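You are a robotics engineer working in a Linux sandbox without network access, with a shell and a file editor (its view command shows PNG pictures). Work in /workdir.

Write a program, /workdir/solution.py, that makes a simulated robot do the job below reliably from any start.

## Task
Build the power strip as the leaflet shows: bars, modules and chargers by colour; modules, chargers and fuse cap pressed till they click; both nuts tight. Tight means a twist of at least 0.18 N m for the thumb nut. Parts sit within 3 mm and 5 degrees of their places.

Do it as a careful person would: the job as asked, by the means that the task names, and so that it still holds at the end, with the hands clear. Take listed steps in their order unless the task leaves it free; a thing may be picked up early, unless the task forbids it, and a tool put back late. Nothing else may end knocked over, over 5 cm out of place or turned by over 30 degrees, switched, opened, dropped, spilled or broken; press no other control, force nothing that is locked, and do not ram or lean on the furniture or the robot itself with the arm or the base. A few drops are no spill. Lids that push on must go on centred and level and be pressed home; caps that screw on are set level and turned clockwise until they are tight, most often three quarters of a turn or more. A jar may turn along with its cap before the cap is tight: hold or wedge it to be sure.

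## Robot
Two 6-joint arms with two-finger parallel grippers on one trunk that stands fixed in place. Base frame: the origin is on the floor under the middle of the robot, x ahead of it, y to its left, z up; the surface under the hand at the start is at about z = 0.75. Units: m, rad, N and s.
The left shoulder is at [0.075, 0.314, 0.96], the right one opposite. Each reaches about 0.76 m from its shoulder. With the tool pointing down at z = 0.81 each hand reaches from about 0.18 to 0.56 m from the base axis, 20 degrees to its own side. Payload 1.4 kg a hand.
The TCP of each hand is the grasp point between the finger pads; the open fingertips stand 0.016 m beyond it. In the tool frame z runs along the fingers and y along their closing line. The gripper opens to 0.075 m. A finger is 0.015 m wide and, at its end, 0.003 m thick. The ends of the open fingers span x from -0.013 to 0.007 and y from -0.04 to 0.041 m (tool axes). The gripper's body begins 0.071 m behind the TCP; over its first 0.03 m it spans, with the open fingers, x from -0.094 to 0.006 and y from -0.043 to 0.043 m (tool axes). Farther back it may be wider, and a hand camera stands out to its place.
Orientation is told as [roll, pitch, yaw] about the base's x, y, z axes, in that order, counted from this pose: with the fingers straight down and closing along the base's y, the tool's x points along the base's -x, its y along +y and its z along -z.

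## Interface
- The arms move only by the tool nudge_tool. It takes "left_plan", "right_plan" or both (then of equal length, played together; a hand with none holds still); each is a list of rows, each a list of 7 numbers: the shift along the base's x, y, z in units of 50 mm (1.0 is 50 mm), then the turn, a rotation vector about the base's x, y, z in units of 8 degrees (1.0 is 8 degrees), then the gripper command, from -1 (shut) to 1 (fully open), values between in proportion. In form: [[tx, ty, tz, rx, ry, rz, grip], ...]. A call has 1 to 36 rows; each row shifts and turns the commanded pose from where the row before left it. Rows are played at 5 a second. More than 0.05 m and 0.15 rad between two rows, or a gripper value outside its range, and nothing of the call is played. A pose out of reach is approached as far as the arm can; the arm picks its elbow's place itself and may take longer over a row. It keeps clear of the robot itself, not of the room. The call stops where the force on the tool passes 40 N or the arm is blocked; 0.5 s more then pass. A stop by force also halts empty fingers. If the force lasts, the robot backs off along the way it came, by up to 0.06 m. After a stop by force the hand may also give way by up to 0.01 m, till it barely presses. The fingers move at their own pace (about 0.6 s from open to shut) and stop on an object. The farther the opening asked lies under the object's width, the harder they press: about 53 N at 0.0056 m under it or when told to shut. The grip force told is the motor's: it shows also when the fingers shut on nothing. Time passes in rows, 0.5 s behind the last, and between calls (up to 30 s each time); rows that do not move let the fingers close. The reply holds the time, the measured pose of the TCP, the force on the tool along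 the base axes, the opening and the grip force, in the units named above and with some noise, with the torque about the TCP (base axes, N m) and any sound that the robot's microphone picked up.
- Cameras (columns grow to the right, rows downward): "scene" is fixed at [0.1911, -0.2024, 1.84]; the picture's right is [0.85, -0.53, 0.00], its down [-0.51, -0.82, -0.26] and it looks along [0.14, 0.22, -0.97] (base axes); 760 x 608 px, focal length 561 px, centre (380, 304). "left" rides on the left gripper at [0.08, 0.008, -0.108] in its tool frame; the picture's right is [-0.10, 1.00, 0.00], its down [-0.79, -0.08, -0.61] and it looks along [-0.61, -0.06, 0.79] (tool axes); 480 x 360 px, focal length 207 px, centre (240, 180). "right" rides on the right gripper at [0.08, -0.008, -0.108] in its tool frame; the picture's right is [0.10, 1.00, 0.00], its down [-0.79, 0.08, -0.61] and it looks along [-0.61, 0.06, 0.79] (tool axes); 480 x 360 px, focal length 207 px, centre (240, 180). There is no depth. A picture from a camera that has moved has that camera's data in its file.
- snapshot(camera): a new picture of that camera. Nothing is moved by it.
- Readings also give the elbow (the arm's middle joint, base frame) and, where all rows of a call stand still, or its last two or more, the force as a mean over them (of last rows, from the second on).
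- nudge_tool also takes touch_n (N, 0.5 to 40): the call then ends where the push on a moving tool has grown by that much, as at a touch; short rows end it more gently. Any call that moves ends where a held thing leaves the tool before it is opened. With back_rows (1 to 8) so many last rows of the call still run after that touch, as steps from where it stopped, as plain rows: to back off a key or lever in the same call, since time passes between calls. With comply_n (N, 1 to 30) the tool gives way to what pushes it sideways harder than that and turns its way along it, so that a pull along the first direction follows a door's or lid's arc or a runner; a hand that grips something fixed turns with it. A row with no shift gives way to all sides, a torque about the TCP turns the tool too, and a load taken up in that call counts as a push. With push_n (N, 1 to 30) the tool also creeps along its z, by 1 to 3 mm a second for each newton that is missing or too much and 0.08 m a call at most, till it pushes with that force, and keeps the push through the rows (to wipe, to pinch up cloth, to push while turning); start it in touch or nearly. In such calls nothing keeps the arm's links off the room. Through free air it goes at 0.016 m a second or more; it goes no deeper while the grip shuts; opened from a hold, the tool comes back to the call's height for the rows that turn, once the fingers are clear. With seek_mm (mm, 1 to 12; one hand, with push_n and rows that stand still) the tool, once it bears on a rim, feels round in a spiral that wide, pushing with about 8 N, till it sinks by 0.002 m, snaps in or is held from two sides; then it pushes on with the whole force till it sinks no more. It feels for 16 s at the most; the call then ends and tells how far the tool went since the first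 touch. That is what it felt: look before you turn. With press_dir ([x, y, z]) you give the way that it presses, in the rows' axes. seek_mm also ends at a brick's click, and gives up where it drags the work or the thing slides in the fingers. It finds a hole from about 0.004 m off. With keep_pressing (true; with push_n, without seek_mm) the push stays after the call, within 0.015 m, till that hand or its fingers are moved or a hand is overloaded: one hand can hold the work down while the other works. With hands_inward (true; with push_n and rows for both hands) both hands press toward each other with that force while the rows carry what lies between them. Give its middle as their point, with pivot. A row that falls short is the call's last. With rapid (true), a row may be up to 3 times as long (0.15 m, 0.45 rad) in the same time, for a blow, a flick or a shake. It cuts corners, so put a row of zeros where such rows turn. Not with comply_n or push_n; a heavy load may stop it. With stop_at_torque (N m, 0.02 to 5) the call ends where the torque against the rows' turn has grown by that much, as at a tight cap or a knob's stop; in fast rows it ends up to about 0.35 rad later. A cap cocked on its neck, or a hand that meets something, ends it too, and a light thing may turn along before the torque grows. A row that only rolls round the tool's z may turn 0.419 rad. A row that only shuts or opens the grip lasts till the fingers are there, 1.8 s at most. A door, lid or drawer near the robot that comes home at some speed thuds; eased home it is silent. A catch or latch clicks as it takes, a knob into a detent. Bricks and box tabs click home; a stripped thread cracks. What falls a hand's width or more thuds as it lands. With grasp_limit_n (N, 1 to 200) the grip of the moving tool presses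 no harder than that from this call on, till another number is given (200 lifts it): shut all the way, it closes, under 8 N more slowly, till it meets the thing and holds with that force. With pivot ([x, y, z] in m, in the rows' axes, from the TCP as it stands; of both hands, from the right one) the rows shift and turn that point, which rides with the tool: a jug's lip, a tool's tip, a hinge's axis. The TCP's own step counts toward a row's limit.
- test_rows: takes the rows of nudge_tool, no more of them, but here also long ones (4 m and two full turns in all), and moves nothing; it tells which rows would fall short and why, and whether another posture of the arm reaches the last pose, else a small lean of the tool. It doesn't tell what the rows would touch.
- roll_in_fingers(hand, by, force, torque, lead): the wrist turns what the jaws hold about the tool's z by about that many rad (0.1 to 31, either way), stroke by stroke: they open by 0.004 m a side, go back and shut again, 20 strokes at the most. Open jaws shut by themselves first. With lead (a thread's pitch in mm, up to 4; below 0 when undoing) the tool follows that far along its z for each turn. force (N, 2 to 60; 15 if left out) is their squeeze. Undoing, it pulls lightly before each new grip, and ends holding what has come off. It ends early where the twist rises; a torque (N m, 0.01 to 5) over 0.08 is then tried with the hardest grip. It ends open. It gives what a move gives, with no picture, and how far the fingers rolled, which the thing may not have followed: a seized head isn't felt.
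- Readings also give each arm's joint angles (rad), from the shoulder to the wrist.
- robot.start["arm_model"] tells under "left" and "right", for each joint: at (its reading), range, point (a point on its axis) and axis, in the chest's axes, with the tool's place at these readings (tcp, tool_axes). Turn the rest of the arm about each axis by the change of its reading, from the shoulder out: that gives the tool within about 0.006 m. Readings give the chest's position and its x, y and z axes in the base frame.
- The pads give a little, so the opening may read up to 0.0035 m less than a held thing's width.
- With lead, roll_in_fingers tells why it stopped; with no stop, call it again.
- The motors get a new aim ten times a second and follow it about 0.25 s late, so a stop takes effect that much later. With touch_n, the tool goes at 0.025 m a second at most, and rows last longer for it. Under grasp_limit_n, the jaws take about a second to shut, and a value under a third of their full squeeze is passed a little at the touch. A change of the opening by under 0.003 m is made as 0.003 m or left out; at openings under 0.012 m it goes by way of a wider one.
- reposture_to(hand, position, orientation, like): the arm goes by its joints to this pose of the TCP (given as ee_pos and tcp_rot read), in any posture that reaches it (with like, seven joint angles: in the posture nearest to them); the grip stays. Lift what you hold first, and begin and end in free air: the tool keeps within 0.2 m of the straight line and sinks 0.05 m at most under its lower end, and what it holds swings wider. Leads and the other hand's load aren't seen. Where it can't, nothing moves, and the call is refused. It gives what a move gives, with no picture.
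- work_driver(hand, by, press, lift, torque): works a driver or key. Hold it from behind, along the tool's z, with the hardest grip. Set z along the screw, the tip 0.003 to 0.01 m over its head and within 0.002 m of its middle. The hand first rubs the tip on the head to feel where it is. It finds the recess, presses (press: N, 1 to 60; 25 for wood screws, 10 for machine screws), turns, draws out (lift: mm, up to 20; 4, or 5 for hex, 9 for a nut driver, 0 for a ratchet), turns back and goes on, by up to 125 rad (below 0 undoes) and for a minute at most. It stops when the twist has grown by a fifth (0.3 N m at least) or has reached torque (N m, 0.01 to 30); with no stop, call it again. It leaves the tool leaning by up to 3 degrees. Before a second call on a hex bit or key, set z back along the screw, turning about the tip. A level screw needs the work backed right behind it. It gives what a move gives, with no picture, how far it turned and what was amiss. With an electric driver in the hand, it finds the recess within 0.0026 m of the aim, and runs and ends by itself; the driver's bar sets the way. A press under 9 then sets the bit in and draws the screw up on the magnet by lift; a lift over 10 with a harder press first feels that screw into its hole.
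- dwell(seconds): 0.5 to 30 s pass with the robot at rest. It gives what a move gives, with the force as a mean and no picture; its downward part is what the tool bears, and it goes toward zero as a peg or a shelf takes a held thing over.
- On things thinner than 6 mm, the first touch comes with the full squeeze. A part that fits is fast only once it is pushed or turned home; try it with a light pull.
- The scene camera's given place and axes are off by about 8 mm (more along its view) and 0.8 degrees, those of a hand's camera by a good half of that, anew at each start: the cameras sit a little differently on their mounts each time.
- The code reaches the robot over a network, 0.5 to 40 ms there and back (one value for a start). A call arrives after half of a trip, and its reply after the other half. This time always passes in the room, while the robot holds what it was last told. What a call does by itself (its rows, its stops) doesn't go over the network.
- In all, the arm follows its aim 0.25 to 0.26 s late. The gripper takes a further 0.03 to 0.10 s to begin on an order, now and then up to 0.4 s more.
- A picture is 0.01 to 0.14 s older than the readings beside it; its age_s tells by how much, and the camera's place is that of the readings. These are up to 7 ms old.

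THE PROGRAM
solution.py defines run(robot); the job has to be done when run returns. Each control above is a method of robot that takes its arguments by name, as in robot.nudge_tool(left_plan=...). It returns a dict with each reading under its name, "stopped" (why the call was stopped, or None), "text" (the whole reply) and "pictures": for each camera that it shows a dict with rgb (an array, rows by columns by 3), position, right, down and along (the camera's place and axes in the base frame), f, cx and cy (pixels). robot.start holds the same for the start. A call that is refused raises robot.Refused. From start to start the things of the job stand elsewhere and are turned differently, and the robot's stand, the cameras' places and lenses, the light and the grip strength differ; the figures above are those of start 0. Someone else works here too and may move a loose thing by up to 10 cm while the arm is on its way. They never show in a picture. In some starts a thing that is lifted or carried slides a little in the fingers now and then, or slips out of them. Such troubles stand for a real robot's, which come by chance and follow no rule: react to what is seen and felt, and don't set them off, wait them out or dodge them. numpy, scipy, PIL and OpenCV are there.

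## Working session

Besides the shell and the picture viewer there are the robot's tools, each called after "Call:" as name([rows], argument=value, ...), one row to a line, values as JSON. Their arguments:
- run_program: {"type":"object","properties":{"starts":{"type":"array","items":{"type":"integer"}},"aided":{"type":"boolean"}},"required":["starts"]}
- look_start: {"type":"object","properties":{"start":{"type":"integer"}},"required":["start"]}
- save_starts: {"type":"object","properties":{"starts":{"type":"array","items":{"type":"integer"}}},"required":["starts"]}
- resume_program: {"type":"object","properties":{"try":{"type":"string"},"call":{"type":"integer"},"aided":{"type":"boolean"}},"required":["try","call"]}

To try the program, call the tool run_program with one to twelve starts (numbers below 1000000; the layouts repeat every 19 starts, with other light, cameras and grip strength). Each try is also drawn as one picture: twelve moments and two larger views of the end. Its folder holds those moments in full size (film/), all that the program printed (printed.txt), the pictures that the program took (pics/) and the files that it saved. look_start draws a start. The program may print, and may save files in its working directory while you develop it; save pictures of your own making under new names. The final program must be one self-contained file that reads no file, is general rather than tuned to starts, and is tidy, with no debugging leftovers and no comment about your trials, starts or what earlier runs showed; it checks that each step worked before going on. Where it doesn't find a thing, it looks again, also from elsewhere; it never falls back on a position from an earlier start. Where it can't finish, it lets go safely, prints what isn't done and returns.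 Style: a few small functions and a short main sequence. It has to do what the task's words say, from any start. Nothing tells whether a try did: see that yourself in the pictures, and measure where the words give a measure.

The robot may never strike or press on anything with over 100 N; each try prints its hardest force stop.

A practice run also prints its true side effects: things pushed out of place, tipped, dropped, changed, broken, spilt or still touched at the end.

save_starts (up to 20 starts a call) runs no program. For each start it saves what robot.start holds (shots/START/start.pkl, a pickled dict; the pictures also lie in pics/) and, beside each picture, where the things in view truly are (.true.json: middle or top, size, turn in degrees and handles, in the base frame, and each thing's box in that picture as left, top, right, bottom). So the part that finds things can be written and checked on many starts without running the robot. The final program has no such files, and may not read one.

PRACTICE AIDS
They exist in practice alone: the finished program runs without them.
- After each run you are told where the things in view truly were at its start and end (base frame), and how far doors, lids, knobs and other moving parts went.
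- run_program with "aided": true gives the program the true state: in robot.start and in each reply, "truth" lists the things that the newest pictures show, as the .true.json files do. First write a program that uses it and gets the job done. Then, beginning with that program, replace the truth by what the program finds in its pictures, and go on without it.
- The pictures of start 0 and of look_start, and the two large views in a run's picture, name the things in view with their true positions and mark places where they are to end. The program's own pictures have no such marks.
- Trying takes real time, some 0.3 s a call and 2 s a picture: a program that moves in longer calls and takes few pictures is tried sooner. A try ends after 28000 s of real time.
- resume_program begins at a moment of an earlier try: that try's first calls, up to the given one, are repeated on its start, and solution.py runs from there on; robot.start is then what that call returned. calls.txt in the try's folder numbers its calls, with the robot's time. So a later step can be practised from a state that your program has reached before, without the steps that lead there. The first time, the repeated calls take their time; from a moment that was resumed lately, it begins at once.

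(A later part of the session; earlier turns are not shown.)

```bash
cd /workdir && cat src/e_arm.py src/f_world.py src/g_motion.py src/z_final.py src/z_main.py src/dbg.py
```

```text
# ---------------------------------------------------------------- arms

DOWN = pose(axes=np.diag([-1.0, 1.0, -1.0]))
UPPER_ARM, FOREARM, ELBOW_BEND, WRIST = 0.264, np.hypot(0.245, 0.06), np.arctan2(0.06, 0.245), 0.074
WRIST_TO_TOOL = np.array([0.044, 0, 0.1663])
JOINT_LOW, JOINT_HIGH = np.array([[-2.0, -1.0, 0.45, -1.535, -1.535, -2.059], [2.0, 2.059, 2.75, 1.535, 1.535, 2.059]])
FRICTION, STIFFNESS = np.array([0.13, 0.35, 0.3, 0.25, 0.25, 0.27]) * DEG, np.array([80, 80, 80, 10, 10, 10])
OPEN = 0.075


def forward(side, q):
    """Tool pose for the joint angles, which all count about the base's positive axes when the tool hangs down."""
    elbow, pitch = q[1] + q[2] - ELBOW_BEND, q[1] + q[2] + q[3] - np.pi
    out = 0.02 + UPPER_ARM * np.sin(q[1]) + FOREARM * np.sin(elbow) - WRIST * np.sin(pitch)
    up = UPPER_ARM * np.cos(q[1]) + FOREARM * np.cos(elbow) - WRIST * np.cos(pitch)
    axes = turn(Z * q[0]) @ turn(Y * pitch) @ turn(X * q[4]) @ turn(Z * q[5]) @ DOWN[:3, :3]
    return pose(axes @ WRIST_TO_TOOL + [0.06 + out * np.cos(q[0]), 0.3 * side + out * np.sin(q[0]), 0.96 + up], axes)


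def backward(side, T):
    """Joint angles for one or many tool poses; beyond its reach the arm comes out stretched."""
    wrist = T[..., :3, 3] - T[..., :3, :3] @ WRIST_TO_TOOL - [0.06, 0.3 * side, 0.96]
    heading = np.arctan2(wrist[..., 1], wrist[..., 0])
    cos, sin, axes = np.cos(heading)[..., None], np.sin(heading)[..., None], T[..., :3, :3] @ DOWN[:3, :3]
    ahead, left = cos * axes[..., 0, :] + sin * axes[..., 1, :], cos * axes[..., 1, :] - sin * axes[..., 0, :]
    pitch = np.arctan2(ahead[..., 2], axes[..., 2, 2])
    out, up = size(wrist[..., :2]) - 0.02 + WRIST * np.sin(pitch), wrist[..., 2] + WRIST * np.cos(pitch)
    bend = np.arccos(np.clip((out ** 2 + up ** 2 - UPPER_ARM ** 2 - FOREARM ** 2) / (2 * UPPER_ARM * FOREARM), -1, 0.996))
    shoulder = np.arctan2(out, up) - np.arctan2(FOREARM * np.sin(bend), UPPER_ARM + FOREARM * np.cos(bend))
    return np.stack([heading, shoulder, bend + ELBOW_BEND, pitch - shoulder - bend - ELBOW_BEND + np.pi,
                     np.arcsin(np.clip(-left[..., 2], -1, 1)), np.arctan2(left[..., 0], left[..., 1])], -1)


def joint_room(q):
    return np.minimum(q - JOINT_LOW, JOINT_HIGH - q).min(-1)


def hand_pose(place, yaw=0.0, pitch=0.0, roll=0.0):
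    """Fingers down, then pitched so that they point away from the camera's side, then turned; in degrees."""
    return pose(place) @ turned(Z, yaw) @ turned(X, roll) @ turned(Y, -pitch) @ DOWN


class Arm:
    """An arm's readings, and its estimated errors: of its base, joint zeros, sag, play and tool, and a passing rest."""
    ERRORS = np.r_[doubt((3, 5, 6), 0.6), np.array([0.6, 0.8, 0.8, 3.5, 1.5, 1.8, 0.5, 0.5, 0.5, 0.05]) * DEG,
                   doubt((0.7, 0.7, 2), 0.3), doubt(0.9, 0.2)]

    def __init__(self, name, start):
        self.name, self.side = name, 1 if name == "left" else -1
        self.error, self.play, self.q, self.slot = np.zeros(len(self.ERRORS)), 0.0, np.zeros(6), None
        self.read(start)
        picture = start["pictures"][name]
        axes = Rotation.from_matrix(np.c_[picture["right"], picture["down"], picture["along"]]).as_matrix()
        self.mount = inv(self.reading) @ pose(picture["position"], axes)
        self.aim, self.trim, self.opening, self.held, self.held_width = self.reading, np.zeros(6), OPEN, None, 0.0

    def read(self, reply):
        axes = Rotation.from_euler("xyz", reply[self.name + "_tcp_rot"]).as_matrix()
        self.reading = pose(reply[self.name + "_ee_pos"], axes) @ DOWN
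        q = backward(self.side, self.reading)
        self.play, self.q = np.clip(self.play + (q[0] - self.q[0]) / (0.15 * DEG), -1, 1), q
        self.width = reply[self.name + "_gripper_width"]
        self.force = np.array(reply.get(self.name + "_mean force", reply[self.name + "_ft_force"]))
        self.torque = np.array(reply[self.name + "_ft_torque"])

    def bent(self, q, e):
        """How far the joints truly stand from their readings."""
        q1, q2, q3, q4 = np.moveaxis(q[..., 1:5], -1, 0)
        return e[6:12] + np.stack(np.broadcast_arrays(-(0.12 * DEG + e[15]) * self.play, DEG + e[12] * (np.sin(q1) - 0.7), 0,
                                                      (0.7 * DEG + e[13]) * np.sin(q1 + q2 + q3), -(0.9 * DEG + e[14]) * np.sin(q4), 0), -1)

    def base(self, e):
        foot = pose([0.06, 0.3 * self.side, 0.92])
        return moved(foot, np.r_[0, 0, 0, e[3:6] - Y * 1.2 * DEG]) @ inv(foot)

    def shift(self, q, e, sense):
        """The shift that offsets most of the wrist's error; it fades as the elbow straightens."""
        full = e[:3] + X * 0.21 * e[9]
        out = full[0] * np.cos(q[..., 0]) + full[1] * np.sin(q[..., 0])
        most = 0.017 * (q[..., 2] - ELBOW_BEND - sense * np.sign(out) * 4 * DEG)
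        return full * np.clip(most / (np.abs(out) + 1e-9), 0, 1)[..., None]

    def where(self, q=None, error=None):
        """Where the tool truly is at these joint readings."""
        q, e = self.q if q is None else q, self.error if error is None else error
        T = self.base(e) @ forward(self.side, q + self.bent(q, e)) @ moved(np.eye(4), e[16:22])
        return moved(T, e[22:] + np.r_[self.shift(q, e, 1), 0, 0, 0])

    def joints_for(self, poses):
        """The joint readings at which the tool truly has this pose, or each of these."""
        e, poses = self.error, np.array(poses)
        poses[..., :3, 3] -= e[22:25]
        poses[..., :3, :3] = turn(-e[25:]) @ poses[..., :3, :3]
        poses = inv(self.base(e)) @ poses @ inv(moved(np.eye(4), e[16:22]))
        poses[..., :3, 3] -= self.shift(backward(self.side, poses), e, -1)
        q = backward(self.side, poses)
        return q - self.bent(q - self.bent(q, e), e)

    def strain(self, wrench):
        """How far the soft joints must be aimed ahead for the tool to exert this force and torque."""
        return np.array([gap(forward(self.side, self.q + 1e-5 * e), forward(self.side, self.q)) for e in np.eye(6)]) / 1e-5 @ wrench / STIFFNESS

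    def felt_aim(self):
        """Where the motors aim, to judge by their upright effort; the rest is mostly friction."""
        return forward(self.side, self.q - self.strain(np.r_[self.force * Z, self.torque * Z]))

    def slopes(self, count):
        slopes, here = np.zeros((6, count)), self.where()
        nudged = np.array([self.where(error=self.error + 1e-5 * e) for e in np.eye(len(self.error))])
        spins = nudged[:, :3, :3] @ here[:3, :3].T
        slopes[:, self.slot] = np.c_[nudged[:, :3, 3] - here[:3, 3], spins[:, [2, 0, 1], [1, 2, 0]]].T / 1e-5
        return slopes

    def absorb(self, step):
        self.error = self.error + step

    def hand(self):
        """The gripper's shapes in the tool's frame."""
        return [(PALM, np.eye(4))] + [(FINGERS[side], pose(Y * side * self.width / 2)) for side in ENDS]


def finger_edges(view, width, mount):
    counts = (size(np.diff(FINGER_OUTLINE, axis=0)) / MM).astype(int) + 2
    pairs = list(zip(FINGER_OUTLINE, FINGER_OUTLINE[1:], counts))
    points = np.vstack([a + (b - a) * (np.arange(n)[:, None] + 0.5) / n for a, b, n in pairs]) + Y * width / 2
    tangents = np.vstack([np.tile(b - a, (n, 1)) for a, b, n in pairs])
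    points, tangents = np.vstack([points, points * [1, -1, 1]]), np.vstack([-tangents, tangents * [1, -1, 1]])
    across = unit(np.cross(apply(inv(mount), points), tangents @ mount[:3, :3])[:, :2])
    return Edges(view, points, across, np.tile([0.5, 0, 0], (len(points), 1)))


def fit_mount(shots, told):
    """The camera's true place on the hand, from pictures of the fingers at several openings, and how well it fits."""
    spread = doubt(6, 0.5)
    draws = np.random.default_rng(2).normal(size=(4000, 6)) * doubt(6, 0.01)
    poses = np.linalg.inv(many_moved(told, draws))
    mount = inv(poses[np.argmax(sum(finger_edges(view, width, told).scores(poses, 3.0) for view, width in shots))])
    for reach in (6, 5, 4, 3, 2, 2, 1.5, 1.5):
        found = [finger_edges(view, width, mount).offsets(inv(mount), reach) for view, width in shots]
        offset, weight, slope = map(np.concatenate, zip(*found))
        slope = -slope @ both(mount[:3, :3].T) @ carried(mount, np.eye(4))
        weight = 3 * weight / (1 + (3 * offset / reach) ** 2)
        mount = moved(mount, np.linalg.solve(slope.T @ (slope * weight[:, None]) + np.diag(spread ** -2),
                                             slope.T @ (weight * offset) + gap(told, mount) / spread ** 2))
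    return mount, np.mean((weight > 0) & (np.abs(offset) < 0.8))


# ---------------------------------------------------------------- what is known

class Part:
    """A thing, with its pose on its parent: the table (None), the chassis or an arm."""

    def __init__(self, name):
        self.name, self.kind, self.shape = name, name.split()[-1], SHAPES[name]
        self.parent, self.local, self.slot, self.measured_in = None, np.eye(4), None, None
        self.long, self.homes, self.taken, self.seat, self.failed = self.shape.high[0] > 0.06, [], np.eye(4), None, []
        self.inspected, self.dropped, self.fitted, self.stuck, self.strokes = False, False, False, 0, 0

    @property
    def proof(self):
        """The share of its edges that has to show; less for pale things."""
        return 0.35 if self.name.startswith("white") or self.shape is FALLEN_FUSE else 0.5

    def where(self):
        return self.parent.where() @ self.local if self.parent else self.local

    def tipped(self):
        return abs(self.where()[2, 2]) < 0.5

    def fallen(self):
        return self.kind in FALLEN_HOLDS and tilt(self.where()) > 35

    def slopes(self, count):
        above = self.parent.where() if self.parent else np.eye(4)
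        slopes = carried(above, self.where()) @ self.parent.slopes(count) if self.parent else np.zeros((6, count))
        slopes[:, self.slot] = both(above[:3, :3])
        return slopes

    def absorb(self, step):
        self.local = moved(self.local, step)


class World:
    """A Kalman filter over the errors of both arms and the poses of all parts."""

    def __init__(self, start):
        self.cov, self.parts = np.zeros((0, 0)), []
        self.arms = [self.enrol(Arm(name, start), Arm.ERRORS) for name in ("left", "right")]

    def enrol(self, item, spread):
        item.slot = len(self.cov) + np.arange(len(spread))
        self.cov = np.pad(self.cov, (0, len(spread)))
        self.cov[item.slot, item.slot] = spread ** 2
        return item

    def add(self, name):
        return self.enrol(Part(name), np.zeros(6))

    def loosen(self, item, spread, keep=1.0):
        """Makes a part's pose, or an arm's passing error, less certain by standard deviations or by a covariance."""
        slot = item.slot[-6:]
        self.cov[slot] *= keep
        self.cov[:, slot] *= keep
        self.cov[np.ix_(slot, slot)] += np.diag(spread ** 2) if spread.ndim == 1 else spread

    def put(self, part, parent, local, spread):
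        self.forget(part)
        self.parts.append(part)
        part.parent, part.local, part.measured_in = parent, local, None
        self.loosen(part, spread, keep=0)

    def forget(self, part):
        self.parts = [other for other in self.parts if other is not part]

    def relative(self, part, frame, offset=np.eye(4)):
        """A part's pose seen from a frame (an arm, a part or the table), and its slopes over the filter's state."""
        origin, T, slopes = frame.where() if frame else np.eye(4), part.where(), part.slopes(len(self.cov))
        if frame:
            slopes = slopes - carried(origin, T) @ frame.slopes(len(self.cov))
        return inv(origin @ offset) @ T, both((origin @ offset)[:3, :3].T) @ slopes

    def attach(self, part, parent, spread):
        change = np.eye(len(self.cov))
        part.local, change[part.slot] = self.relative(part, parent)
        part.parent, part.measured_in, self.cov = parent, None, change @ self.cov @ change.T
        self.loosen(part, spread)

    def correct(self, slopes, information, pull):
        gain = self.cov @ slopes.T @ np.linalg.inv(np.eye(6) + information @ slopes @ self.cov @ slopes.T)
        self.cov = self.cov - gain @ information @ slopes @ self.cov
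        self.cov = (self.cov + self.cov.T) / 2
        for item in self.arms + self.parts:
            item.absorb((gain @ pull)[item.slot])

    def expect(self, part, local, spread):
        """Takes in that a part must lie near this pose on its parent."""
        self.correct(np.eye(len(self.cov))[part.slot], np.diag(spread ** -2), gap(local, part.local) / spread ** 2)

    def read(self, reply):
        for arm in self.arms:
            before, force = arm.reading, arm.force
            arm.read(reply)
            way = size(gap(arm.reading, before) * [1, 1, 1, 0.2, 0.2, 0.2]) + abs(arm.force[2] - force[2]) * MM
            keep = np.exp(-way / 0.08)
            arm.error[-6:] *= keep
            self.loosen(arm, Arm.ERRORS[-6:] * np.sqrt(1 - keep ** 2 + min(way / (5 * MM), 0.3)), keep)

    def saved(self):
        return self.cov.copy(), [arm.error.copy() for arm in self.arms], [(p, p.parent, p.local) for p in self.parts]

    def restore(self, saved):
        self.cov, self.parts = saved[0].copy(), [part for part, _, _ in saved[2]]
        for arm, error in zip(self.arms, saved[1]):
            arm.error = error.copy()
        for part, parent, local in saved[2]:
            part.parent, part.local = parent, local

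    def postures(self):
        return [(arm.reading, arm.q, arm.play, arm.width) for arm in self.arms]

    def recall(self, postures):
        """Sets the arms as they stood at another moment, to use a picture from then."""
        for arm, posture in zip(self.arms, postures):
            arm.reading, arm.q, arm.play, arm.width = posture
            arm.error[-6:] = 0
            self.loosen(arm, Arm.ERRORS[-6:], keep=0)

    @contextmanager
    def looking_back(self):
        now = self.postures()
        yield
        self.recall(now)

    def hint(self, arm, part, T, spread):
        """Takes in that a part shows near T as reckoned by this arm."""
        local, slopes = self.relative(part, arm)
        self.correct(slopes, np.diag(spread ** -2), gap(inv(arm.where()) @ T, local) / spread ** 2)

    def scene(self, camera, without=None):
        """All shapes with their poses in a camera's frame."""
        robot = [(shape, arm.where() @ T) for arm in self.arms for shape, T in arm.hand()] + [(CHEST, np.eye(4))]
        return [(shape, inv(camera) @ T) for shape, T in robot + [(p.shape, p.where()) for p in self.parts if p is not without]]

    def see(self, arm, view, part, slips=()):
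        """Updates a part from a picture and gives the share of its edges found; None where it is out of sight.

        Slips are covariances of further ways it may have moved, taken on only where they fit the picture clearly better."""
        T, slopes = self.relative(part, arm, arm.mount)
        others = self.scene(arm.where() @ arm.mount, part)
        edges = visible_edges(view, part.shape, T, others)
        if len(edges.points) < min(len(part.shape.points) / 30, 60):
            return None
        spread, own = slopes @ self.cov @ slopes.T, slopes[:, part.slot]
        range_error = T[:3, 3] * size(T[:3, 3]) / view.focal / np.ptp(part.shape.body, axis=0).max()
        floor = np.diag(doubt(0.12, 0.04) ** 2) + np.pad(np.outer(range_error, range_error), (0, 3))
        steady, share, evidence = fit_shape(view, part.shape, T, spread + floor, others)
        taken = np.zeros(6)
        for slip in slips if share < 0.85 else ():
            slipped, other, found = fit_shape(view, part.shape, T, spread + floor + own @ slip @ own.T, others)
            shift = ((view.pixels(apply(slipped, edges.points)) - view.pixels(apply(steady, edges.points))) * edges.across).sum(1)
            if other > share + 0.08 and (part.parent is None or share < part.proof or np.abs(shift).max() > 2):
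                share, evidence, taken = other, found, slip
        if share >= part.proof and (part.measured_in is not arm or taken.any()):
            part.measured_in = arm if part.parent is arm else part.measured_in
            self.loosen(part, taken)
            soften = np.linalg.inv(np.eye(6) + evidence[0] @ floor)
            self.correct(slopes, soften @ evidence[0], soften @ evidence[1])
        note("see", arm.name, part.name, len(edges.points), round(share, 2), taken.any(), gap(self.relative(part, arm, arm.mount)[0], T))  #D
        return share


# ---------------------------------------------------------------- moving

# The upward force (N) beyond which a hand surely bears on something.
BEARING = 5


class Trouble(Exception):
    """A step did not work."""


def lerp(start, end, stride, swing=6 * DEG):
    """Poses along the straight way, without its start."""
    step = gap(end, start)
    count = int(max(1, np.ceil(size(step[:3]) / stride), np.ceil(size(step[3:]) / swing)))
    return [moved(start, step * (k + 1) / count) for k in range(count)]


class Rig:
    """The robot together with what is known of its surroundings."""

    def __init__(self, robot):
        self.robot, self.world = robot, World(robot.start)
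        self.arms, self.chassis, self.blank = self.world.arms, self.world.add("chassis"), self.world.saved()
        self.heard, self.kit, self.spots = "", [], []

    def other(self, arm):
        return self.arms[arm.side > 0]

    def send(self, arm, steps, **options):
        grip = float(np.clip(2 * arm.opening / OPEN - 1, -1, 1))
        rows = [[*map(float, (step / doubt(50, 8)).round(5)), grip] for step in steps]
        try:
            reply = self.robot.nudge_tool(**{arm.name + "_plan": rows}, **options)
        except self.robot.Refused as refusal:
            arm.aim = arm.felt_aim()
            raise Trouble(f"a move was refused: {refusal}")
        self.world.read(reply)
        self.heard += reply["text"]
        return reply

    def play(self, arm, aims, rest=1, **options):
        """Sends the arm's aim through these poses, then rests for some rows. Gives why it stopped early, if it did."""
        steps = [gap(b, a) for a, b in zip([arm.aim] + aims, aims)] + [np.zeros(6)] * rest
        arm.aim = ([arm.aim] + aims)[-1]
        for first in range(0, len(steps), 36):
            reply = self.send(arm, steps[first:first + 36], **options)
            if reply["stopped"] or "out of reach" in reply["text"]:
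                self.send(arm, [np.zeros(6)] * 2)
                arm.aim, arm.trim = arm.felt_aim(), np.zeros(6)
                break
        played(arm, steps, options, reply)  #D
        other = self.other(arm)
        if "meet the other arm" in reply["text"] and not other.held:
            self.line(other, moved(other.where(), Y * other.side * 0.03))
        return reply["stopped"]

    def follow(self, arm, joints, rest=1, press=0.0, twist=0.0, learn=0.5, **stop):
        """Moves through these joint angles, aiming ahead by what friction takes, a downward push (N) and a clockwise twist (N m).

        Tells whether it was stopped, which is only to be expected while it pushes."""
        aims, way, strain = [arm.aim], 0, arm.strain(np.r_[-press * Z, -twist * Z])
        for before, q in zip([arm.q, *joints], joints):
            way = np.clip(way + (q - before) / (0.5 * FRICTION), -1, 1)
            aims += lerp(aims[-1], moved(forward(arm.side, q + way * FRICTION + strain), arm.trim), 0.012 if press else 0.049, 0.149)
        stopped = self.play(arm, aims[1:], rest, **stop)
        if stopped and press <= 0:
            raise Trouble("the arm was stopped")
        if arm.force[2] < BEARING:
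            arm.trim = np.clip(arm.trim + learn * gap(forward(arm.side, joints[-1]), arm.reading), -doubt(20, 5), doubt(20, 5))
        return bool(stopped)

    def line(self, arm, T, stride=0.012, **options):
        self.follow(arm, arm.joints_for(lerp(arm.where(), T, stride)), **options)

    def ease(self, arm):
        """Takes back the push of a hand that bears on something, and tells whether it did."""
        bears = arm.force[2] > BEARING
        if bears:
            self.follow(arm, [arm.q], learn=0)
        return bears

    def reach(self, arm, T, tolerance=0.8 * MM):
        """Moves straight to a pose, and corrects what is left."""
        for allowed in tolerance * np.array([1, 1, 1, 1.3, 1.7, 2.5]):
            if size(gap(T, arm.where()) * [1, 1, 0.5, 0.05, 0.05, 0.05]) < allowed:
                return
            self.line(arm, T)
            note("  miss", gap(arm.where(), T))  #D
            if self.ease(arm):
                break
        raise Trouble("the hand cannot get there")

    def swing(self, arm, T, rest=1):
        """Moves by the joints."""
        goal = arm.joints_for(T)
        count = int(np.abs((goal - arm.q) * [2, 2, 2, 1.3, 1.3, 1]).max() / 0.12) + 1
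        self.follow(arm, np.linspace(arm.q, goal, count + 1)[1:], rest)

    def grip(self, arm, opening, squeeze=200):
        arm.opening = opening
        self.play(arm, [], 2, grasp_limit_n=squeeze)

    def view(self, arm):
        picture = self.robot.snapshot(camera=arm.name)["pictures"][arm.name]
        shot(self, arm, picture)  #D
        return View(picture, arm, self.world.postures())


def run(robot):
    rig = Rig(robot)
    if attempt(rig, "survey", take_stock):
        steps = leaflet_steps(rig)
        while steps and attempt(rig, steps[0][0].name, install, *steps[0]):
            steps.pop(0)
        print("Not done: " + ", ".join(part.name for part, _ in steps) if steps else "The power strip is built.")
    else:
        print("Not done: the whole power strip.")
    if not attempt(rig, "hands", withdraw):
        print("Not done: the hands are not clear.")
def run(robot):
    robot = Spy(robot)
    try:
        if _STATE: rig, = revive(robot, _STATE)
        else:
            rig = Rig(robot); assert attempt(rig, 'survey', take_stock); rig.steps = leaflet_steps(rig); keep('stock', rig); note('MISSING', [p.name for p in rig.kit if p not in rig.world.parts])
        while rig.steps:
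            part, places = rig.steps[0]
            note('===== install', part.name)
            if not attempt(rig, part.name, install, part, places): break
            rig.steps.pop(0); keep(part.name, rig)
        attempt(rig, 'hands', withdraw)
        print('left', len(rig.steps), rig.steps[:1] and rig.steps[0][0].name)
    except Exception as e:
        import traceback; note(traceback.format_exc()); print('EXC', repr(e)[:200])
import pickle, copy
_LOG = []
_TW = []
_SHOTS = []
np.set_printoptions(precision=1, suppress=True, linewidth=200)
def note(*a):
    if not _LOG: _LOG.append(open('log.txt', 'w'))
    a = [(x / doubt(1, 1)) if isinstance(x, np.ndarray) and x.shape == (6,) else round(float(x), 4) if isinstance(x, (float, np.floating)) else x for x in a]
    print(*a, file=_LOG[0], flush=True)
_CALLS = [0]
_TRUTH = {}
class Spy:
    def __init__(s, r): s.r = r; s.start = r.start; s.Refused = r.Refused
    def __getattr__(s, n):
        def f(**k):
            _CALLS[0] += 1
            r = getattr(s.r, n)(**k)
            if 'truth' in r: _TRUTH['t'] = r['truth']
            return r
        return f
def played(arm, rows, options, reply):
    extra = [l for l in reply['text'].split('\n') if not l.startswith(('left_', 'right_', 'chest', 'clock', 'left joints', 'right joints'))]
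    note('#%d' % _CALLS[0], reply['clock'], arm.name[0], len(rows), options or '', 'at', arm.where()[:3, 3] * 1e3, 'lag', gap(arm.aim, arm.reading)[:3] * 1e3, 'F', arm.force, 'w', arm.width * 1e3, *(['felt', gap(arm.felt_aim(), arm.aim)] if size(gap(arm.felt_aim(), arm.aim)[:3]) > 0.009 else []), *extra)
def shot(rig, arm, picture):
    w = rig.world
    _SHOTS.append(dict(call=_CALLS[0], arm=arm.name, pic={**picture, 'rgb': cv2.imencode('.png', picture['rgb'])[1]}, truth=_TRUTH.get('t'), cov=w.cov.astype(np.float64),
        arms=[{k: copy.copy(v) if k != 'held' else (w.parts.index(v) if v else None) for k, v in a.__dict__.items()} for a in w.arms],
        parts=[dict(name=p.name, local=p.local.copy(), slot=p.slot, parent=None if p.parent is None else (w.arms + w.parts).index(p.parent)) for p in w.parts]))
    note('#%d' % _CALLS[0], 'shot', len(_SHOTS) - 1, arm.name)
    with open('shots.pkl', 'ab') as f: pickle.dump(_SHOTS[-1], f)
    _SHOTS[-1] = None


import io, base64
class _P(pickle.Pickler):
    def persistent_id(s, o):
        if isinstance(o, type) and globals().get(o.__name__) is o and o.__module__ == World.__module__: return ('g', o.__name__)
        if o is SHADED_BAR: return ('g', 'SHADED_BAR')
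        if o is FALLEN_FUSE: return ('g', 'FALLEN_FUSE')
        if isinstance(o, Shape): return ('s', [k for k, v in SHAPES.items() if v is o][0])
        if isinstance(o, Spy): return ('r', 0)
def keep(name, *state):
    with open('state_%d_%s.pkl' % (_CALLS[0], name.replace(' ', '_')), 'wb') as f: _P(f).dump((_CALLS[0], state))
    import resource; note('KEEP', _CALLS[0], name, 'RSS', resource.getrusage(resource.RUSAGE_SELF).ru_maxrss // 1024, 'cpu', round(time.process_time()))
def revive(robot, data):
    class U(pickle.Unpickler):
        def persistent_load(s, p): return globals()[p[1]] if p[0] == 'g' else SHAPES[p[1]] if p[0] == 's' else robot
    _CALLS[0], state = U(io.BytesIO(data)).load()
    return state
_NM = {'strip chassis': 'chassis', 'module deck': 'deck', 'fuse module': 'black module', 'lamp module': 'grey module', 'usb module': 'green module', 'cartridge fuse': 'fuse'}
def _nm(n): return _NM.get(n, n.replace(' bus', '').replace(' socket', '').replace(' test', ''))
def told(part):
    c = apply(part.where(), (part.shape.low + part.shape.high) / 2)
    m = sorted([t for t in _TRUTH.get('t') or [] if _nm(t['name']) == part.name], key=lambda t: size(c - t['centre']))
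    note('  TRUE', part.name, 'est', c * 1e3, round(heading(part.where()[:3, 0]), 1), 'true', {k: v for k, v in m[0].items() if k not in ('name', 'box')} if m else None)

_DROP = {}
def inject(rig, arm, part, T):
    rng = _DROP.get('rng')
    if not rng or part.kind not in _DROP['kinds'] or part.failed or rng.random() > _DROP['p']: return
    park(rig, rig.other(arm)); joints = route(rig.world, arm, T)
    k = int(rng.integers(5, 10))
    aims = [arm.aim]
    for q in joints[:k + 2]: aims += lerp(aims[-1], moved(forward(arm.side, q), arm.trim), 0.049, 0.149)
    steps = [gap(b, a) for a, b in zip(aims, aims[1:])]
    if len(steps) > 30: rig.send(arm, steps[:-30][:36]); steps = steps[-30:]
    rows = [[*map(float, s / doubt(50, 8)), -1.0 if i < len(steps) - 3 else float(min(2 * (arm.held_width + 0.006) / OPEN - 1, 1))] for i, s in enumerate(steps)]
    rig.world.read(rig.robot.nudge_tool(**{arm.name + '_plan': rows})); arm.aim = aims[-1]
    rig.grip(arm, 0)
    note('DROP', part.name, k, len(joints), part.where()[:3, 3] * 1e3, 'on chassis', (inv(rig.chassis.where()) @ part.where())[:3, 3] * 1e3, arm.width)
    rig.robot.snapshot(camera='scene'); told(part); rig.view(arm); told(part)
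    raise Trouble('dropped')
```

```bash
cd /workdir && cat src/i_plan.py src/j_survey.py; cat sm st; ls runs | tail -12
```

```text
# ---------------------------------------------------------------- planning

def box_points(low, high, spacing):
    points = np.stack(np.meshgrid(*[np.linspace(a, b, int((b - a) / spacing) + 2) for a, b in zip(low, high)]), -1)
    return points[((points == low) | (points == high)).any(-1)] * MM


def finger_points():
    rows = [[z] + [np.interp(z, FINGER_LEVELS[:, 0], column) for column in FINGER_LEVELS.T[1:]] for z in np.arange(16, -66, -4.5)]
    return np.array([(x, side * y, z) for z, far, close, *faces in rows for y in faces for side in ENDS
                     for x in np.linspace(far, close, int((close - far) / 6) + 2)]) * MM


# The robot's chest, with as much of the space under it as a hand rises when it lifts a part.
CHEST_LOW, CHEST_HIGH = np.array([(-0.163, -0.45, 0.78), (0.163, 0.45, 0.88)])
SIGHT_LINE = np.linspace((80, 0, -108), (0, 0, 16), 16) * MM
FINGER_POINTS = finger_points()
BULK_POINTS = np.vstack([box_points((-94, -46, -101), (6, 46, -69), 13), box_points((-80, -36, -210), (-8, 36, -101), 25),
                         box_points((-94, -43, -66), (-80, 43, -54), 15),
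                         apply(shifted(80, 0, -108) @ turned(Y, -37.6), box_points((-22, -31, -30), (7, 31, 2), 13))])


def fingers_at(opening):
    return FINGER_POINTS + np.sign(FINGER_POINTS) * Y * opening / 2


def body_room(places):
    """How far these points stay from the robot's chest and shoulders."""
    return min(np.maximum(CHEST_LOW - places, places - CHEST_HIGH).max(1).min(), size(np.abs(places[:, :2]) - (0.06, 0.3)).min() - 0.055)


def overhang(places):
    """How far these points have to move ahead to be well in front of the robot's chest."""
    return ((CHEST_HIGH[0] + 0.025 - places[..., 0]) * (np.abs(places) < CHEST_HIGH + 0.02).all(-1)).max(-1)


class Relief:
    """The heights of all known things over the table, in cells of a millimetre."""

    def __init__(self, world, without=()):
        heights = np.full((900, 1500), TABLE, np.float32)
        solids = [apply(part.where(), solid) for part in world.parts if part not in without for solid in part.shape.solids]
        solids += [apply(part.homes[0], STAND) for part in world.parts if part.fitted and part.kind in ("deck", "plate")]
        for solid in sorted(solids, key=lambda solid: solid[:, 2].max()):
            cv2.fillConvexPoly(heights, cv2.convexHull(self.cells(solid)[:, ::-1].copy()), solid[:, 2].max())
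        self.heights = {0: heights}

    def cells(self, points):
        return np.clip((points[..., :2] - GRID[0, 0]) / MM + 0.5, 0, [899, 1499]).astype(np.int32)

    def room(self, poses, points, margin):
        """How high the points stay, at each pose, over whatever lies within the margin (mm) of them."""
        if margin not in self.heights:
            self.heights[margin] = cv2.dilate(self.heights[0], cv2.getStructuringElement(cv2.MORPH_ELLIPSE, (2 * margin + 1,) * 2))
        if len(poses) > 500:
            return np.concatenate([self.room(half, points, margin) for half in np.array_split(poses, 2)])
        places = apply_each(poses, points)
        cells = self.cells(places)
        return (places[..., 2] - self.heights[margin][cells[..., 0], cells[..., 1]]).min(1)


# How each kind is gripped: the closing line as a turn of the part's y, the width, the middle of the pads and a cost.
HOLDS = {
    "bar": [(np.eye(4), 3, (0, 0, z), cost) for z, cost in ((3, 0), (5, 1), (7, 2.5))]
    + [(turned(X, -90), 18, (0, y, 0), cost) for y, cost in ((3, -0.9), (5.5, -0.5), (7.5, 0.5), (8.5, 1.5), (9.5, 2.5))],
    "deck": [(np.eye(4), 56, (0, 0, z), cost) for z, cost in ((2, 0), (5, 1))]
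    + [(turned(Z, 90), 5, (0, y, z), 2 * z - 22 + abs(y) / 20) for y in (-10, 0, 10) for z in (14, 15.5)],
    "plate": [(np.eye(4), 58, (0, 0, z), cost) for z, cost in ((2, 0), (5, 1))] + [(turned(Z, 90), 8.7, (0, 0, 4), 3)],
    "module": [(turned(Z, yaw), 40, (0, 0, z), cost) for yaw in (0, 90) for z, cost in ((22, 0), (25, 1))],
    "block": [(turned(Z, yaw), width, (0, 0, z), cost) for yaw, width in ((0, 56), (90, 34)) for z, cost in ((13, 0), (16, 0.5))],
    "nut": [(turned(Z, 11.25 * k), (28.6, 28, 26.4, 28)[k % 4], (0, 0, z), cost + (3, 4, 0, 4)[k % 4])
            for k in range(16) for z, cost in ((12, 0), (15, 0.5), (19, 3))],
    "fuse": [(turned(Z, yaw), 6.3, (0, 0, 29), 0) for yaw in range(0, 180, 20)] + [(np.eye(4), 6.3, (-x, 0, 31), x) for x in (6, 7, 8)],
    "cap": [(turned(Z, yaw), 20.3, (0, 0, z), cost) for yaw in range(0, 180, 15) for z, cost in ((16, 0), (21, 1))],
    "charger": [(turned(Z, yaw), width, (x, 0, z), abs(z - 28) / 8 + abs(x) / 4) for yaw, width in ((0, 33), (90, 22))
                for z in (10, 19, 28, 37) for x in ((0,) if yaw else (-8, -4, 0, 4, 8))]
    + [(turned(X, 90), 44, (x, 0, 22), 4) for x in (-13, 13)]}
# The holds for parts that have to be turned upright; the last of each kind only serves to free a wedged part.
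FALLEN_HOLDS = {
    "module": [(turned(Z, yaw), 44, (0, 0, z), cost) for yaw in (0, 90) for z, cost in ((8, 0), (4, 1))] + [(turned(X, 90), 30, (0, 0, 15), 0)],
    "block": [(turned(Z, yaw), width, (0, 0, 10), 0) for yaw, width in ((0, 56), (90, 34))] + [(turned(X, 90), 20, (0, 0, 10), 0)],
    "nut": [(turned(Z, yaw), 26.4, (0, 0, z), 0) for yaw in np.arange(22.5, 180, 45) for z in (5, 11)] + [(turned(X, 90), 17, (0, 0, 8.5), 0)],
    "cap": [(turned(Z, yaw), 20.3, (0, 0, z), 0) for yaw in range(0, 180, 10) for z in (9, 15)] + [(turned(X, 90), 24, (0, 0, 12), 0)]}
PAD = shifted(0, 0, 8)
# How much wider than a part the fingers may open, each with the room (mm) that they then need.
GAPES = ((14 * MM, 4), (9 * MM, 2), (5 * MM, 1))


class Grasps:
    """All ways to hold a part: the tool's pose in its frame, the width between the fingers, and a cost.

    A bar taken with the hand leaning sideways tips to lie flat between the pads, so it is then held otherwise than taken."""

    def __init__(self, part, alongs=None):
        alongs = alongs or {"bar": range(-64, 65, 32), "plate": (-50, 0, 50)}.get(part.kind, (0,))
        rolls = {"bar": range(-10, 11) if part.tipped() else range(-42, 43, 3), "deck": range(-9, 10, 3), "plate": (-6, 0, 6)}.get(part.kind, (0,))
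        pitches = range(-42, 43, 6) if part.long else range(-175, 181, 5) if part.kind == "charger" or tilt(part.where()) > 35 else range(-42, 61, 3)
        shorts = {"nut": (0, 5), "cap": (0, 5), "module": (0, -10)}.get(part.kind, (0,))
        holds = (FALLEN_HOLDS if part.fallen() else HOLDS)[part.kind]
        hands, rows = np.array([turned(Y, -pitch) @ DOWN @ inv(PAD) for pitch in pitches]), []
        for (line, width, middle, cost), along, flip, roll, short in product(holds, alongs, (0, 180), rolls, shorts):
            pads = shifted(along) @ shifted(*middle) @ line @ turned(Z, flip) @ shifted(-short)
            pinch = shifted(z=(1 - middle[2]) / 2 * (width == 3))
            taken = pads @ pinch @ turned(X, roll) @ inv(pinch) @ hands
            cost += abs(along) * (1 + cost) / 25 + 1.5 * abs(short) + abs(roll) * (3 if width == 18 else 0.5)
            rows += zip(taken, pads @ hands if width == 3 else taken, repeat(width * MM), repeat(cost))
        self.taken, self.held, self.widths, self.costs = map(np.array, zip(*rows))


def raised(poses, height):
    poses = np.array(poses)
    poses[..., 2, 3] += height
    return poses


def reach_costs(arm, hands, lift=0.045):
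    """The cost of working at each of these tool poses; infinite beyond the arm's reach."""
    q, above = arm.joints_for(hands), arm.joints_for(raised(hands, lift))
    room = np.minimum(joint_room(q), joint_room(above))
    lean, stretch = np.arccos(np.clip(-hands[..., 2, 2], -1, 1)), np.maximum(45 * DEG - q[..., 2], 0)
    cost = (lean / (30 * DEG)) ** 2 + 2 * np.maximum(1 - room / (20 * DEG), 0) ** 2 + 0.1 * q[..., 5] ** 2 + (stretch / (6 * DEG)) ** 2
    return np.where((room > 2 * DEG) & (lean < 62 * DEG) & (q[..., 0] * arm.side > -1.15) & (q[..., 1] > 0), cost, np.inf)


def crowd_costs(relief, hands, widths):
    """The cost of the open hand's nearness to other things; infinite where it would touch them."""
    costs = np.interp(relief.room(hands, BULK_POINTS, 7), [0, 5 * MM, 18 * MM], [18, 3, 0], np.inf)
    for width in np.unique(widths):
        chosen = np.flatnonzero((widths == width) & np.isfinite(costs))
        costs[chosen] += np.select([relief.room(hands[chosen], fingers_at(width + gape), margin) > 0.7 * MM for gape, margin in GAPES],
                                   [0, 0.5, 2], np.inf)
        for index in chosen[hands[chosen, 0, 3] < 0.35]:
            room = body_room(apply(hands[index], np.vstack([fingers_at(width + 0.014), BULK_POINTS])))
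            costs[index] += np.interp(room, [2 * MM, 14 * MM, 28 * MM], [40, 8, 0], np.inf) + 100 * overhang(apply(hands[index], SIGHT_LINE))
    return costs


def hand_costs(arms, relief, hands, width, lift=0.0):
    """For each arm, the cost of having the hand at each of these poses."""
    costs = np.array([reach_costs(arm, hands, lift) for arm in arms])
    open_ = np.isfinite(costs).any(0)
    costs[:, open_] += crowd_costs(relief, hands[open_], np.full(open_.sum(), width))
    return costs


def cheapest_way(world, part, grasps, goals, stops):
    """The cheapest chain of carries from where a part lies to a goal, by way of the stops.

    Gives its first carry: the arm, the grasp, and the number of the goal or stop at which it ends."""
    places, relief = np.array([part.where(), *goals, *stops]), Relief(world, [part])
    holds = [grasps.taken] + [grasps.held] * (len(places) - 1)
    needs = [(0.015, 1)] + [(0.045, 2)] * len(goals) + [(0.03, 1)] * len(stops)
    costs = np.array([[weight * reach_costs(arm, place @ hold, lift) + (np.inf if arm.held else grasps.costs / 2) for arm in world.arms]
                      for place, hold, (lift, weight) in zip(places, holds, needs)], np.float32)
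    costs[0] += 5 * sum(size((places[0] @ grasps.taken - failed)[:, :3, :3]).max(1) < 0.25 for failed in part.failed)
    checked = set()
    while True:
        reached, carries = np.r_[0, np.full(len(places) - 1, np.inf)], {0: []}
        for _ in range(3):
            taken = reached[:, None, None] + costs
            total = (taken.min(0) + costs).reshape(len(places), -1) + 3 * (1 + len(part.homes))
            for end in np.flatnonzero(total.min(1) < reached):
                arm, grasp = divmod(total[end].argmin(), len(grasps.held))
                start = taken[:, arm, grasp].argmin()
                reached[end], carries[end] = total[end].min(), carries[start] + [(arm, grasp, end)]
        goal = 1 + reached[1:1 + len(goals)].argmin()
        if goal not in carries:
            if part.parent not in world.arms:
                part.stuck += 1
                world.forget(part)
            raise Trouble("no hand can bring it to its place")
        fresh = {0, *[end for _, _, end in carries[goal]]} - checked
        if not fresh:
            arm, grasp, end = carries[goal][0]
            note("way", part.name, reached[goal], [(int(a), int(g), int(e)) for a, g, e in carries[goal]], len(goals), len(checked))  #D
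            return world.arms[arm], (grasps.taken[grasp], grasps.held[grasp], grasps.widths[grasp]), end - 1
        for index in fresh:
            open_ = np.flatnonzero(np.isfinite(costs[index]).any(0))
            costs[index][:, open_] += crowd_costs(relief, places[index] @ holds[index][open_], grasps.widths[open_])
        checked |= fresh


def route(world, arm, T):
    """Readings along the lowest way to a tool pose that passes clear over everything, and in front of the robot's chest."""
    relief, goal = Relief(world, [arm.held]), arm.joints_for(T)
    load = [apply(arm.held.local, arm.held.shape.points[::5])] if arm.held else []
    points = np.vstack([fingers_at(max(arm.width, arm.opening))[::3], BULK_POINTS, *load])
    count = int(np.abs((goal - arm.q) * [2, 2, 2, 1.3, 1.3, 1]).max() / (0.08 if arm.held else 0.12)) + 1
    level = np.array([arm.where(q) for q in np.linspace(arm.q, goal, count + 1)])
    level[:, 0, 3] += overhang(apply_each(level, points))
    needed = np.maximum((0.035 if arm.held and arm.held.long else 0.018) - relief.room(level, points, 18), 0)
    lifts = np.minimum(np.maximum.accumulate(needed), np.maximum.accumulate(needed[::-1])[::-1])
    poses = np.array([arm.where(), level[0], *raised(level, lifts), level[-1], arm.where(goal)])
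    joints = arm.joints_for(poses[1:][np.abs(np.diff(poses, axis=0)).max((1, 2)) > 2 * MM][:-1])
    joints[:, 3:] = np.clip(joints, JOINT_LOW + 0.02, JOINT_HIGH - 0.02)[:, 3:]
    note("route", arm.name, count, lifts.max(), relief.room(np.array([arm.where(q) for q in [*joints, goal]]), points, 4).min())  #D
    return [*joints, goal]


# ---------------------------------------------------------------- looking around

# Where the left hand looks from (x, y, z, yaw, pitch); the right hand mirrors it.
LOOKOUTS = [(0.29, 0.46, 0.93, 0, -6), (0.43, 0.46, 0.93, 10, 6), (0.55, 0.42, 0.93, 10, 20), (0.53, 0.22, 0.93, 0, 14),
            (0.41, 0.29, 0.93, 0, 0), (0.29, 0.26, 0.93, 0, -6), (0.32, 0.08, 0.94, 0, -4), (0.46, 0.08, 0.94, -10, 10)]
PARKED = (0.26, 0.48, 0.95, 20, 0)
KIT = ["deck", "face plate", "red module", "blue module", "green module", "black module", "grey module",
       "end block", "end block", "brown bar", "green bar", "blue bar", "fuse cap", "leaflet", "thumb nut", "thumb nut",
       "white module", "red charger", "blue charger", "charger holder", "fuse holder", "fuse", "white charger"]
RANDOM = np.random.default_rng(0)


def lookout(arm, x, y, z, yaw, pitch):
    return hand_pose([x, arm.side * y, z], arm.side * yaw, pitch)


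def other_lookouts():
    return LOOKOUTS + RANDOM.uniform(-1, 1, (len(LOOKOUTS), 5)) * (0.02, 0.03, 0.02, 20, 0) - (0, 0, 0.01, 0, 0)


def find_chassis(rig, arm, views):
    """Finds the chassis in one arm's views, which also measures that arm's errors."""
    world, chassis = rig.world, rig.chassis
    for view in views[::-1]:
        before = world.saved()
        for _, T in likely_poses(world, [view], chassis.shape, *usual_rests(chassis))[:1]:
            if chassis not in world.parts:
                world.put(chassis, None, T, doubt((50, 50, 0.1), (0.02, 0.02, 20)))
            world.hint(arm, chassis, T, doubt(7, 4))
            if (world.see(arm, view, chassis) or 0) > 0.55 and agreement(world, [v for v in views if v is not view], chassis, 9) > 0.6:
                return True
        world.restore(before)
    return False


def survey(rig, arm, places):
    """Looks over one half of the table, and measures the hand camera's place and the arm's errors on the way."""
    views = []
    for place, opening in zip(places, [OPEN, 0.055, 0.035, 0.015] * 2):
        arm.opening = opening
        rig.swing(arm, lookout(arm, *place), rest=2)
        views.append((rig.view(arm), arm.width))
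    arm.mount, views = fit_mount(views, arm.mount)[0], [view for view, _ in views]
    with rig.world.looking_back():
        if not find_chassis(rig, arm, views):
            raise Trouble("the chassis was not found")
    (x, y), share = rig.chassis.where()[:2, 3], 1
    for ahead, aside, *rest in ((-0.03, 0.10, 0.88, -80, 10), (-0.05, 0.02, 0.90, -130, 5), (-0.03, 0.12, 0.88, 45, 5)):
        T = lookout(arm, min(x + ahead, 0.47), max(y * arm.side + aside, 0.06), *rest)
        if joint_room(arm.joints_for(T)) > 0:
            rig.swing(arm, T, rest=2)
            views.append(rig.view(arm))
            share = rig.world.see(arm, views[-1], rig.chassis) or share
    if share < 0.5:
        raise Trouble("the chassis is not where it was")
    rig.swing(arm, lookout(arm, *PARKED))
    return views


def holder_guesses(world):
    """Where the chargers' holder may be, to judge by those that stand in it."""
    standing = [part.where() for part in world.parts if part.kind == "charger" and part.where()[2, 2] > 0.9]
    return [pose([*T[:2, 3], TABLE]) @ turned(Z, heading(T[:3, 0])) @ shifted(x) for T in standing for x in (-58, 0, 58)]


def find_fuse(rig, views, fuse, region):
    """Finds the fuse by its holder."""
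    holder = rig.kit[KIT.index("fuse holder")]
    if holder in rig.world.parts and not fuse.failed or identify(rig, views, holder, region):
        rig.world.put(fuse, holder, shifted(z=3), doubt(0.3, 1))
    return fuse in rig.world.parts


def identify(rig, views, part, region=True, hunches=()):
    """Finds a part of the kit in the views, by a search of a region of the table or at one of the hunches."""
    world, region = rig.world, beside(rig.chassis) & region
    world.forget(part)
    with world.looking_back():
        if part.name == "leaflet":
            return find_leaflet(world, views, part)
        if part.name == "fuse":
            if not part.dropped or len(part.failed) % 4 == 2:
                return find_fuse(rig, views, part, region)
            part.shape = FALLEN_FUSE
        if part.name == "charger holder" and settle_on(world, views, part, zip(holder_guesses(world), repeat(lying_doubt(part, 4, 15)))):
            return True
        guesses = [*hunches, *guesses_in(world, views, part, usual_rests(part), region, lying_doubt(part, 6, 10))]
        if part.failed:
            guesses += guesses_in(world, views, part, fallen_rests(part), region, lying_doubt(part, 6, 10, 6))
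        if not part.dropped:
            return settle_on(world, views, part, guesses)
        on_top = [raised(fallen_rests(part)[0], height) for height in (0.016, 0.045) if part.kind != "fuse"]
        guesses += guesses_in(world, views, part, on_top, region, doubt(6, 6), masked=False)
        return settle_on(world, views, part, with_tumbles(world, views, part, guesses), 0.3)


def take_stock(rig):
    """Measures both arms and finds the parts of the kit."""
    places = other_lookouts() if rig.kit else LOOKOUTS
    rig.world.restore(rig.blank)
    rig.kit = [rig.world.add(name) for name in KIT]
    for arm in rig.arms:
        rig.swing(arm, lookout(arm, *PARKED))
    views = [view for arm in rig.arms for view in survey(rig, arm, places)]
    for part in rig.kit * 2:
        if part not in rig.world.parts:
            identify(rig, views, part)
    rig.spots = [part.where()[:2, 3] for part in rig.world.parts if part.kind in ("module", "block")]


#!/usr/bin/env python3
# summary of runs: sm RUN
import sys,glob,re
for d in sorted(glob.glob('/workdir/runs/%s*'%sys.argv[1]),key=lambda d:int(d.split('start')[1])):
    s=int(d.split('start')[1]); out=''; n=0; b=0
    try: L=open(d+'/log.txt').read().split('\n')
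    except: print(d,'no log'); continue
    for l in L:
        if l.startswith('====='): w=l.split(); out+=' '+('T' if w[1]=='tighten' else (w[2][:3] if len(w)>3 else '')+w[-1][:2].upper()); b=0
        elif l.startswith('  off') and 'True' in l: b+=1
        elif l.startswith('PRESSED'): w=l.split(); out+=(':h%d'%b if b else '')+(':s'+w[2] if w[1]=='True' else ':NOSNAP' if int(w[2])>33 else ''); b=0
        elif l.startswith('PLACED'):
            v=[float(x) for x in l[l.index('[')+1:l.index(']')].split()]
            if 'False' in l: out+=':unseen'
            elif max(map(abs,v[:3]))>2.5 or max(map(abs,v[3:]))>4: out+=':'+re.sub(' +',' ',l[l.index('['):])
        elif l.startswith('TIGHT'): out+=':'+'/'.join(l.split()[1:])
        elif l.startswith('TROUBLE'): out+=' <<'+l[8:]+'>>'; b=0
        elif l.startswith('MISSING') and '[]' not in l: out+=l
        elif l.startswith('#'):
            n=l.split()[0]
            if 'heard' in l and 'snap' not in l: out+=' {%s %s}'%(n,l[l.index('heard'):][:40])
            if 'stopped' in l and 'torque grew' not in l: out+=' {%s %s}'%(n,l[l.index('stopped'):][15:90])
        elif 'Error' in l: out+=' '+l
    print('== %d L%d %s:'%(s,s%19,n)+out)
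#!/bin/bash
# st RUN 'start regex' nlines [exclude] [width]
sed -n "/$2/,\$p" /workdir/runs/$1*/log.txt | grep -v -E "${4:-^see|shot|miss|route|KEEP}" | head -${3:-40} | sed -E "s/'size': \[[^]]*\], //; s/, 'foot_top_z': \[[^]]*\]//; s/'centre': //; s/ +/ /g; s/\[ /[/g; s/'grasp_limit_n'/G/; s/; the commanded pose is now the measured one//" | cut -c1-${5:-200}
043_start160
043_start164
043_start165
043_start167
044_start152
044_start153
044_start156
044_start161
044_start162
044_start165
044_start166
044_start168
```

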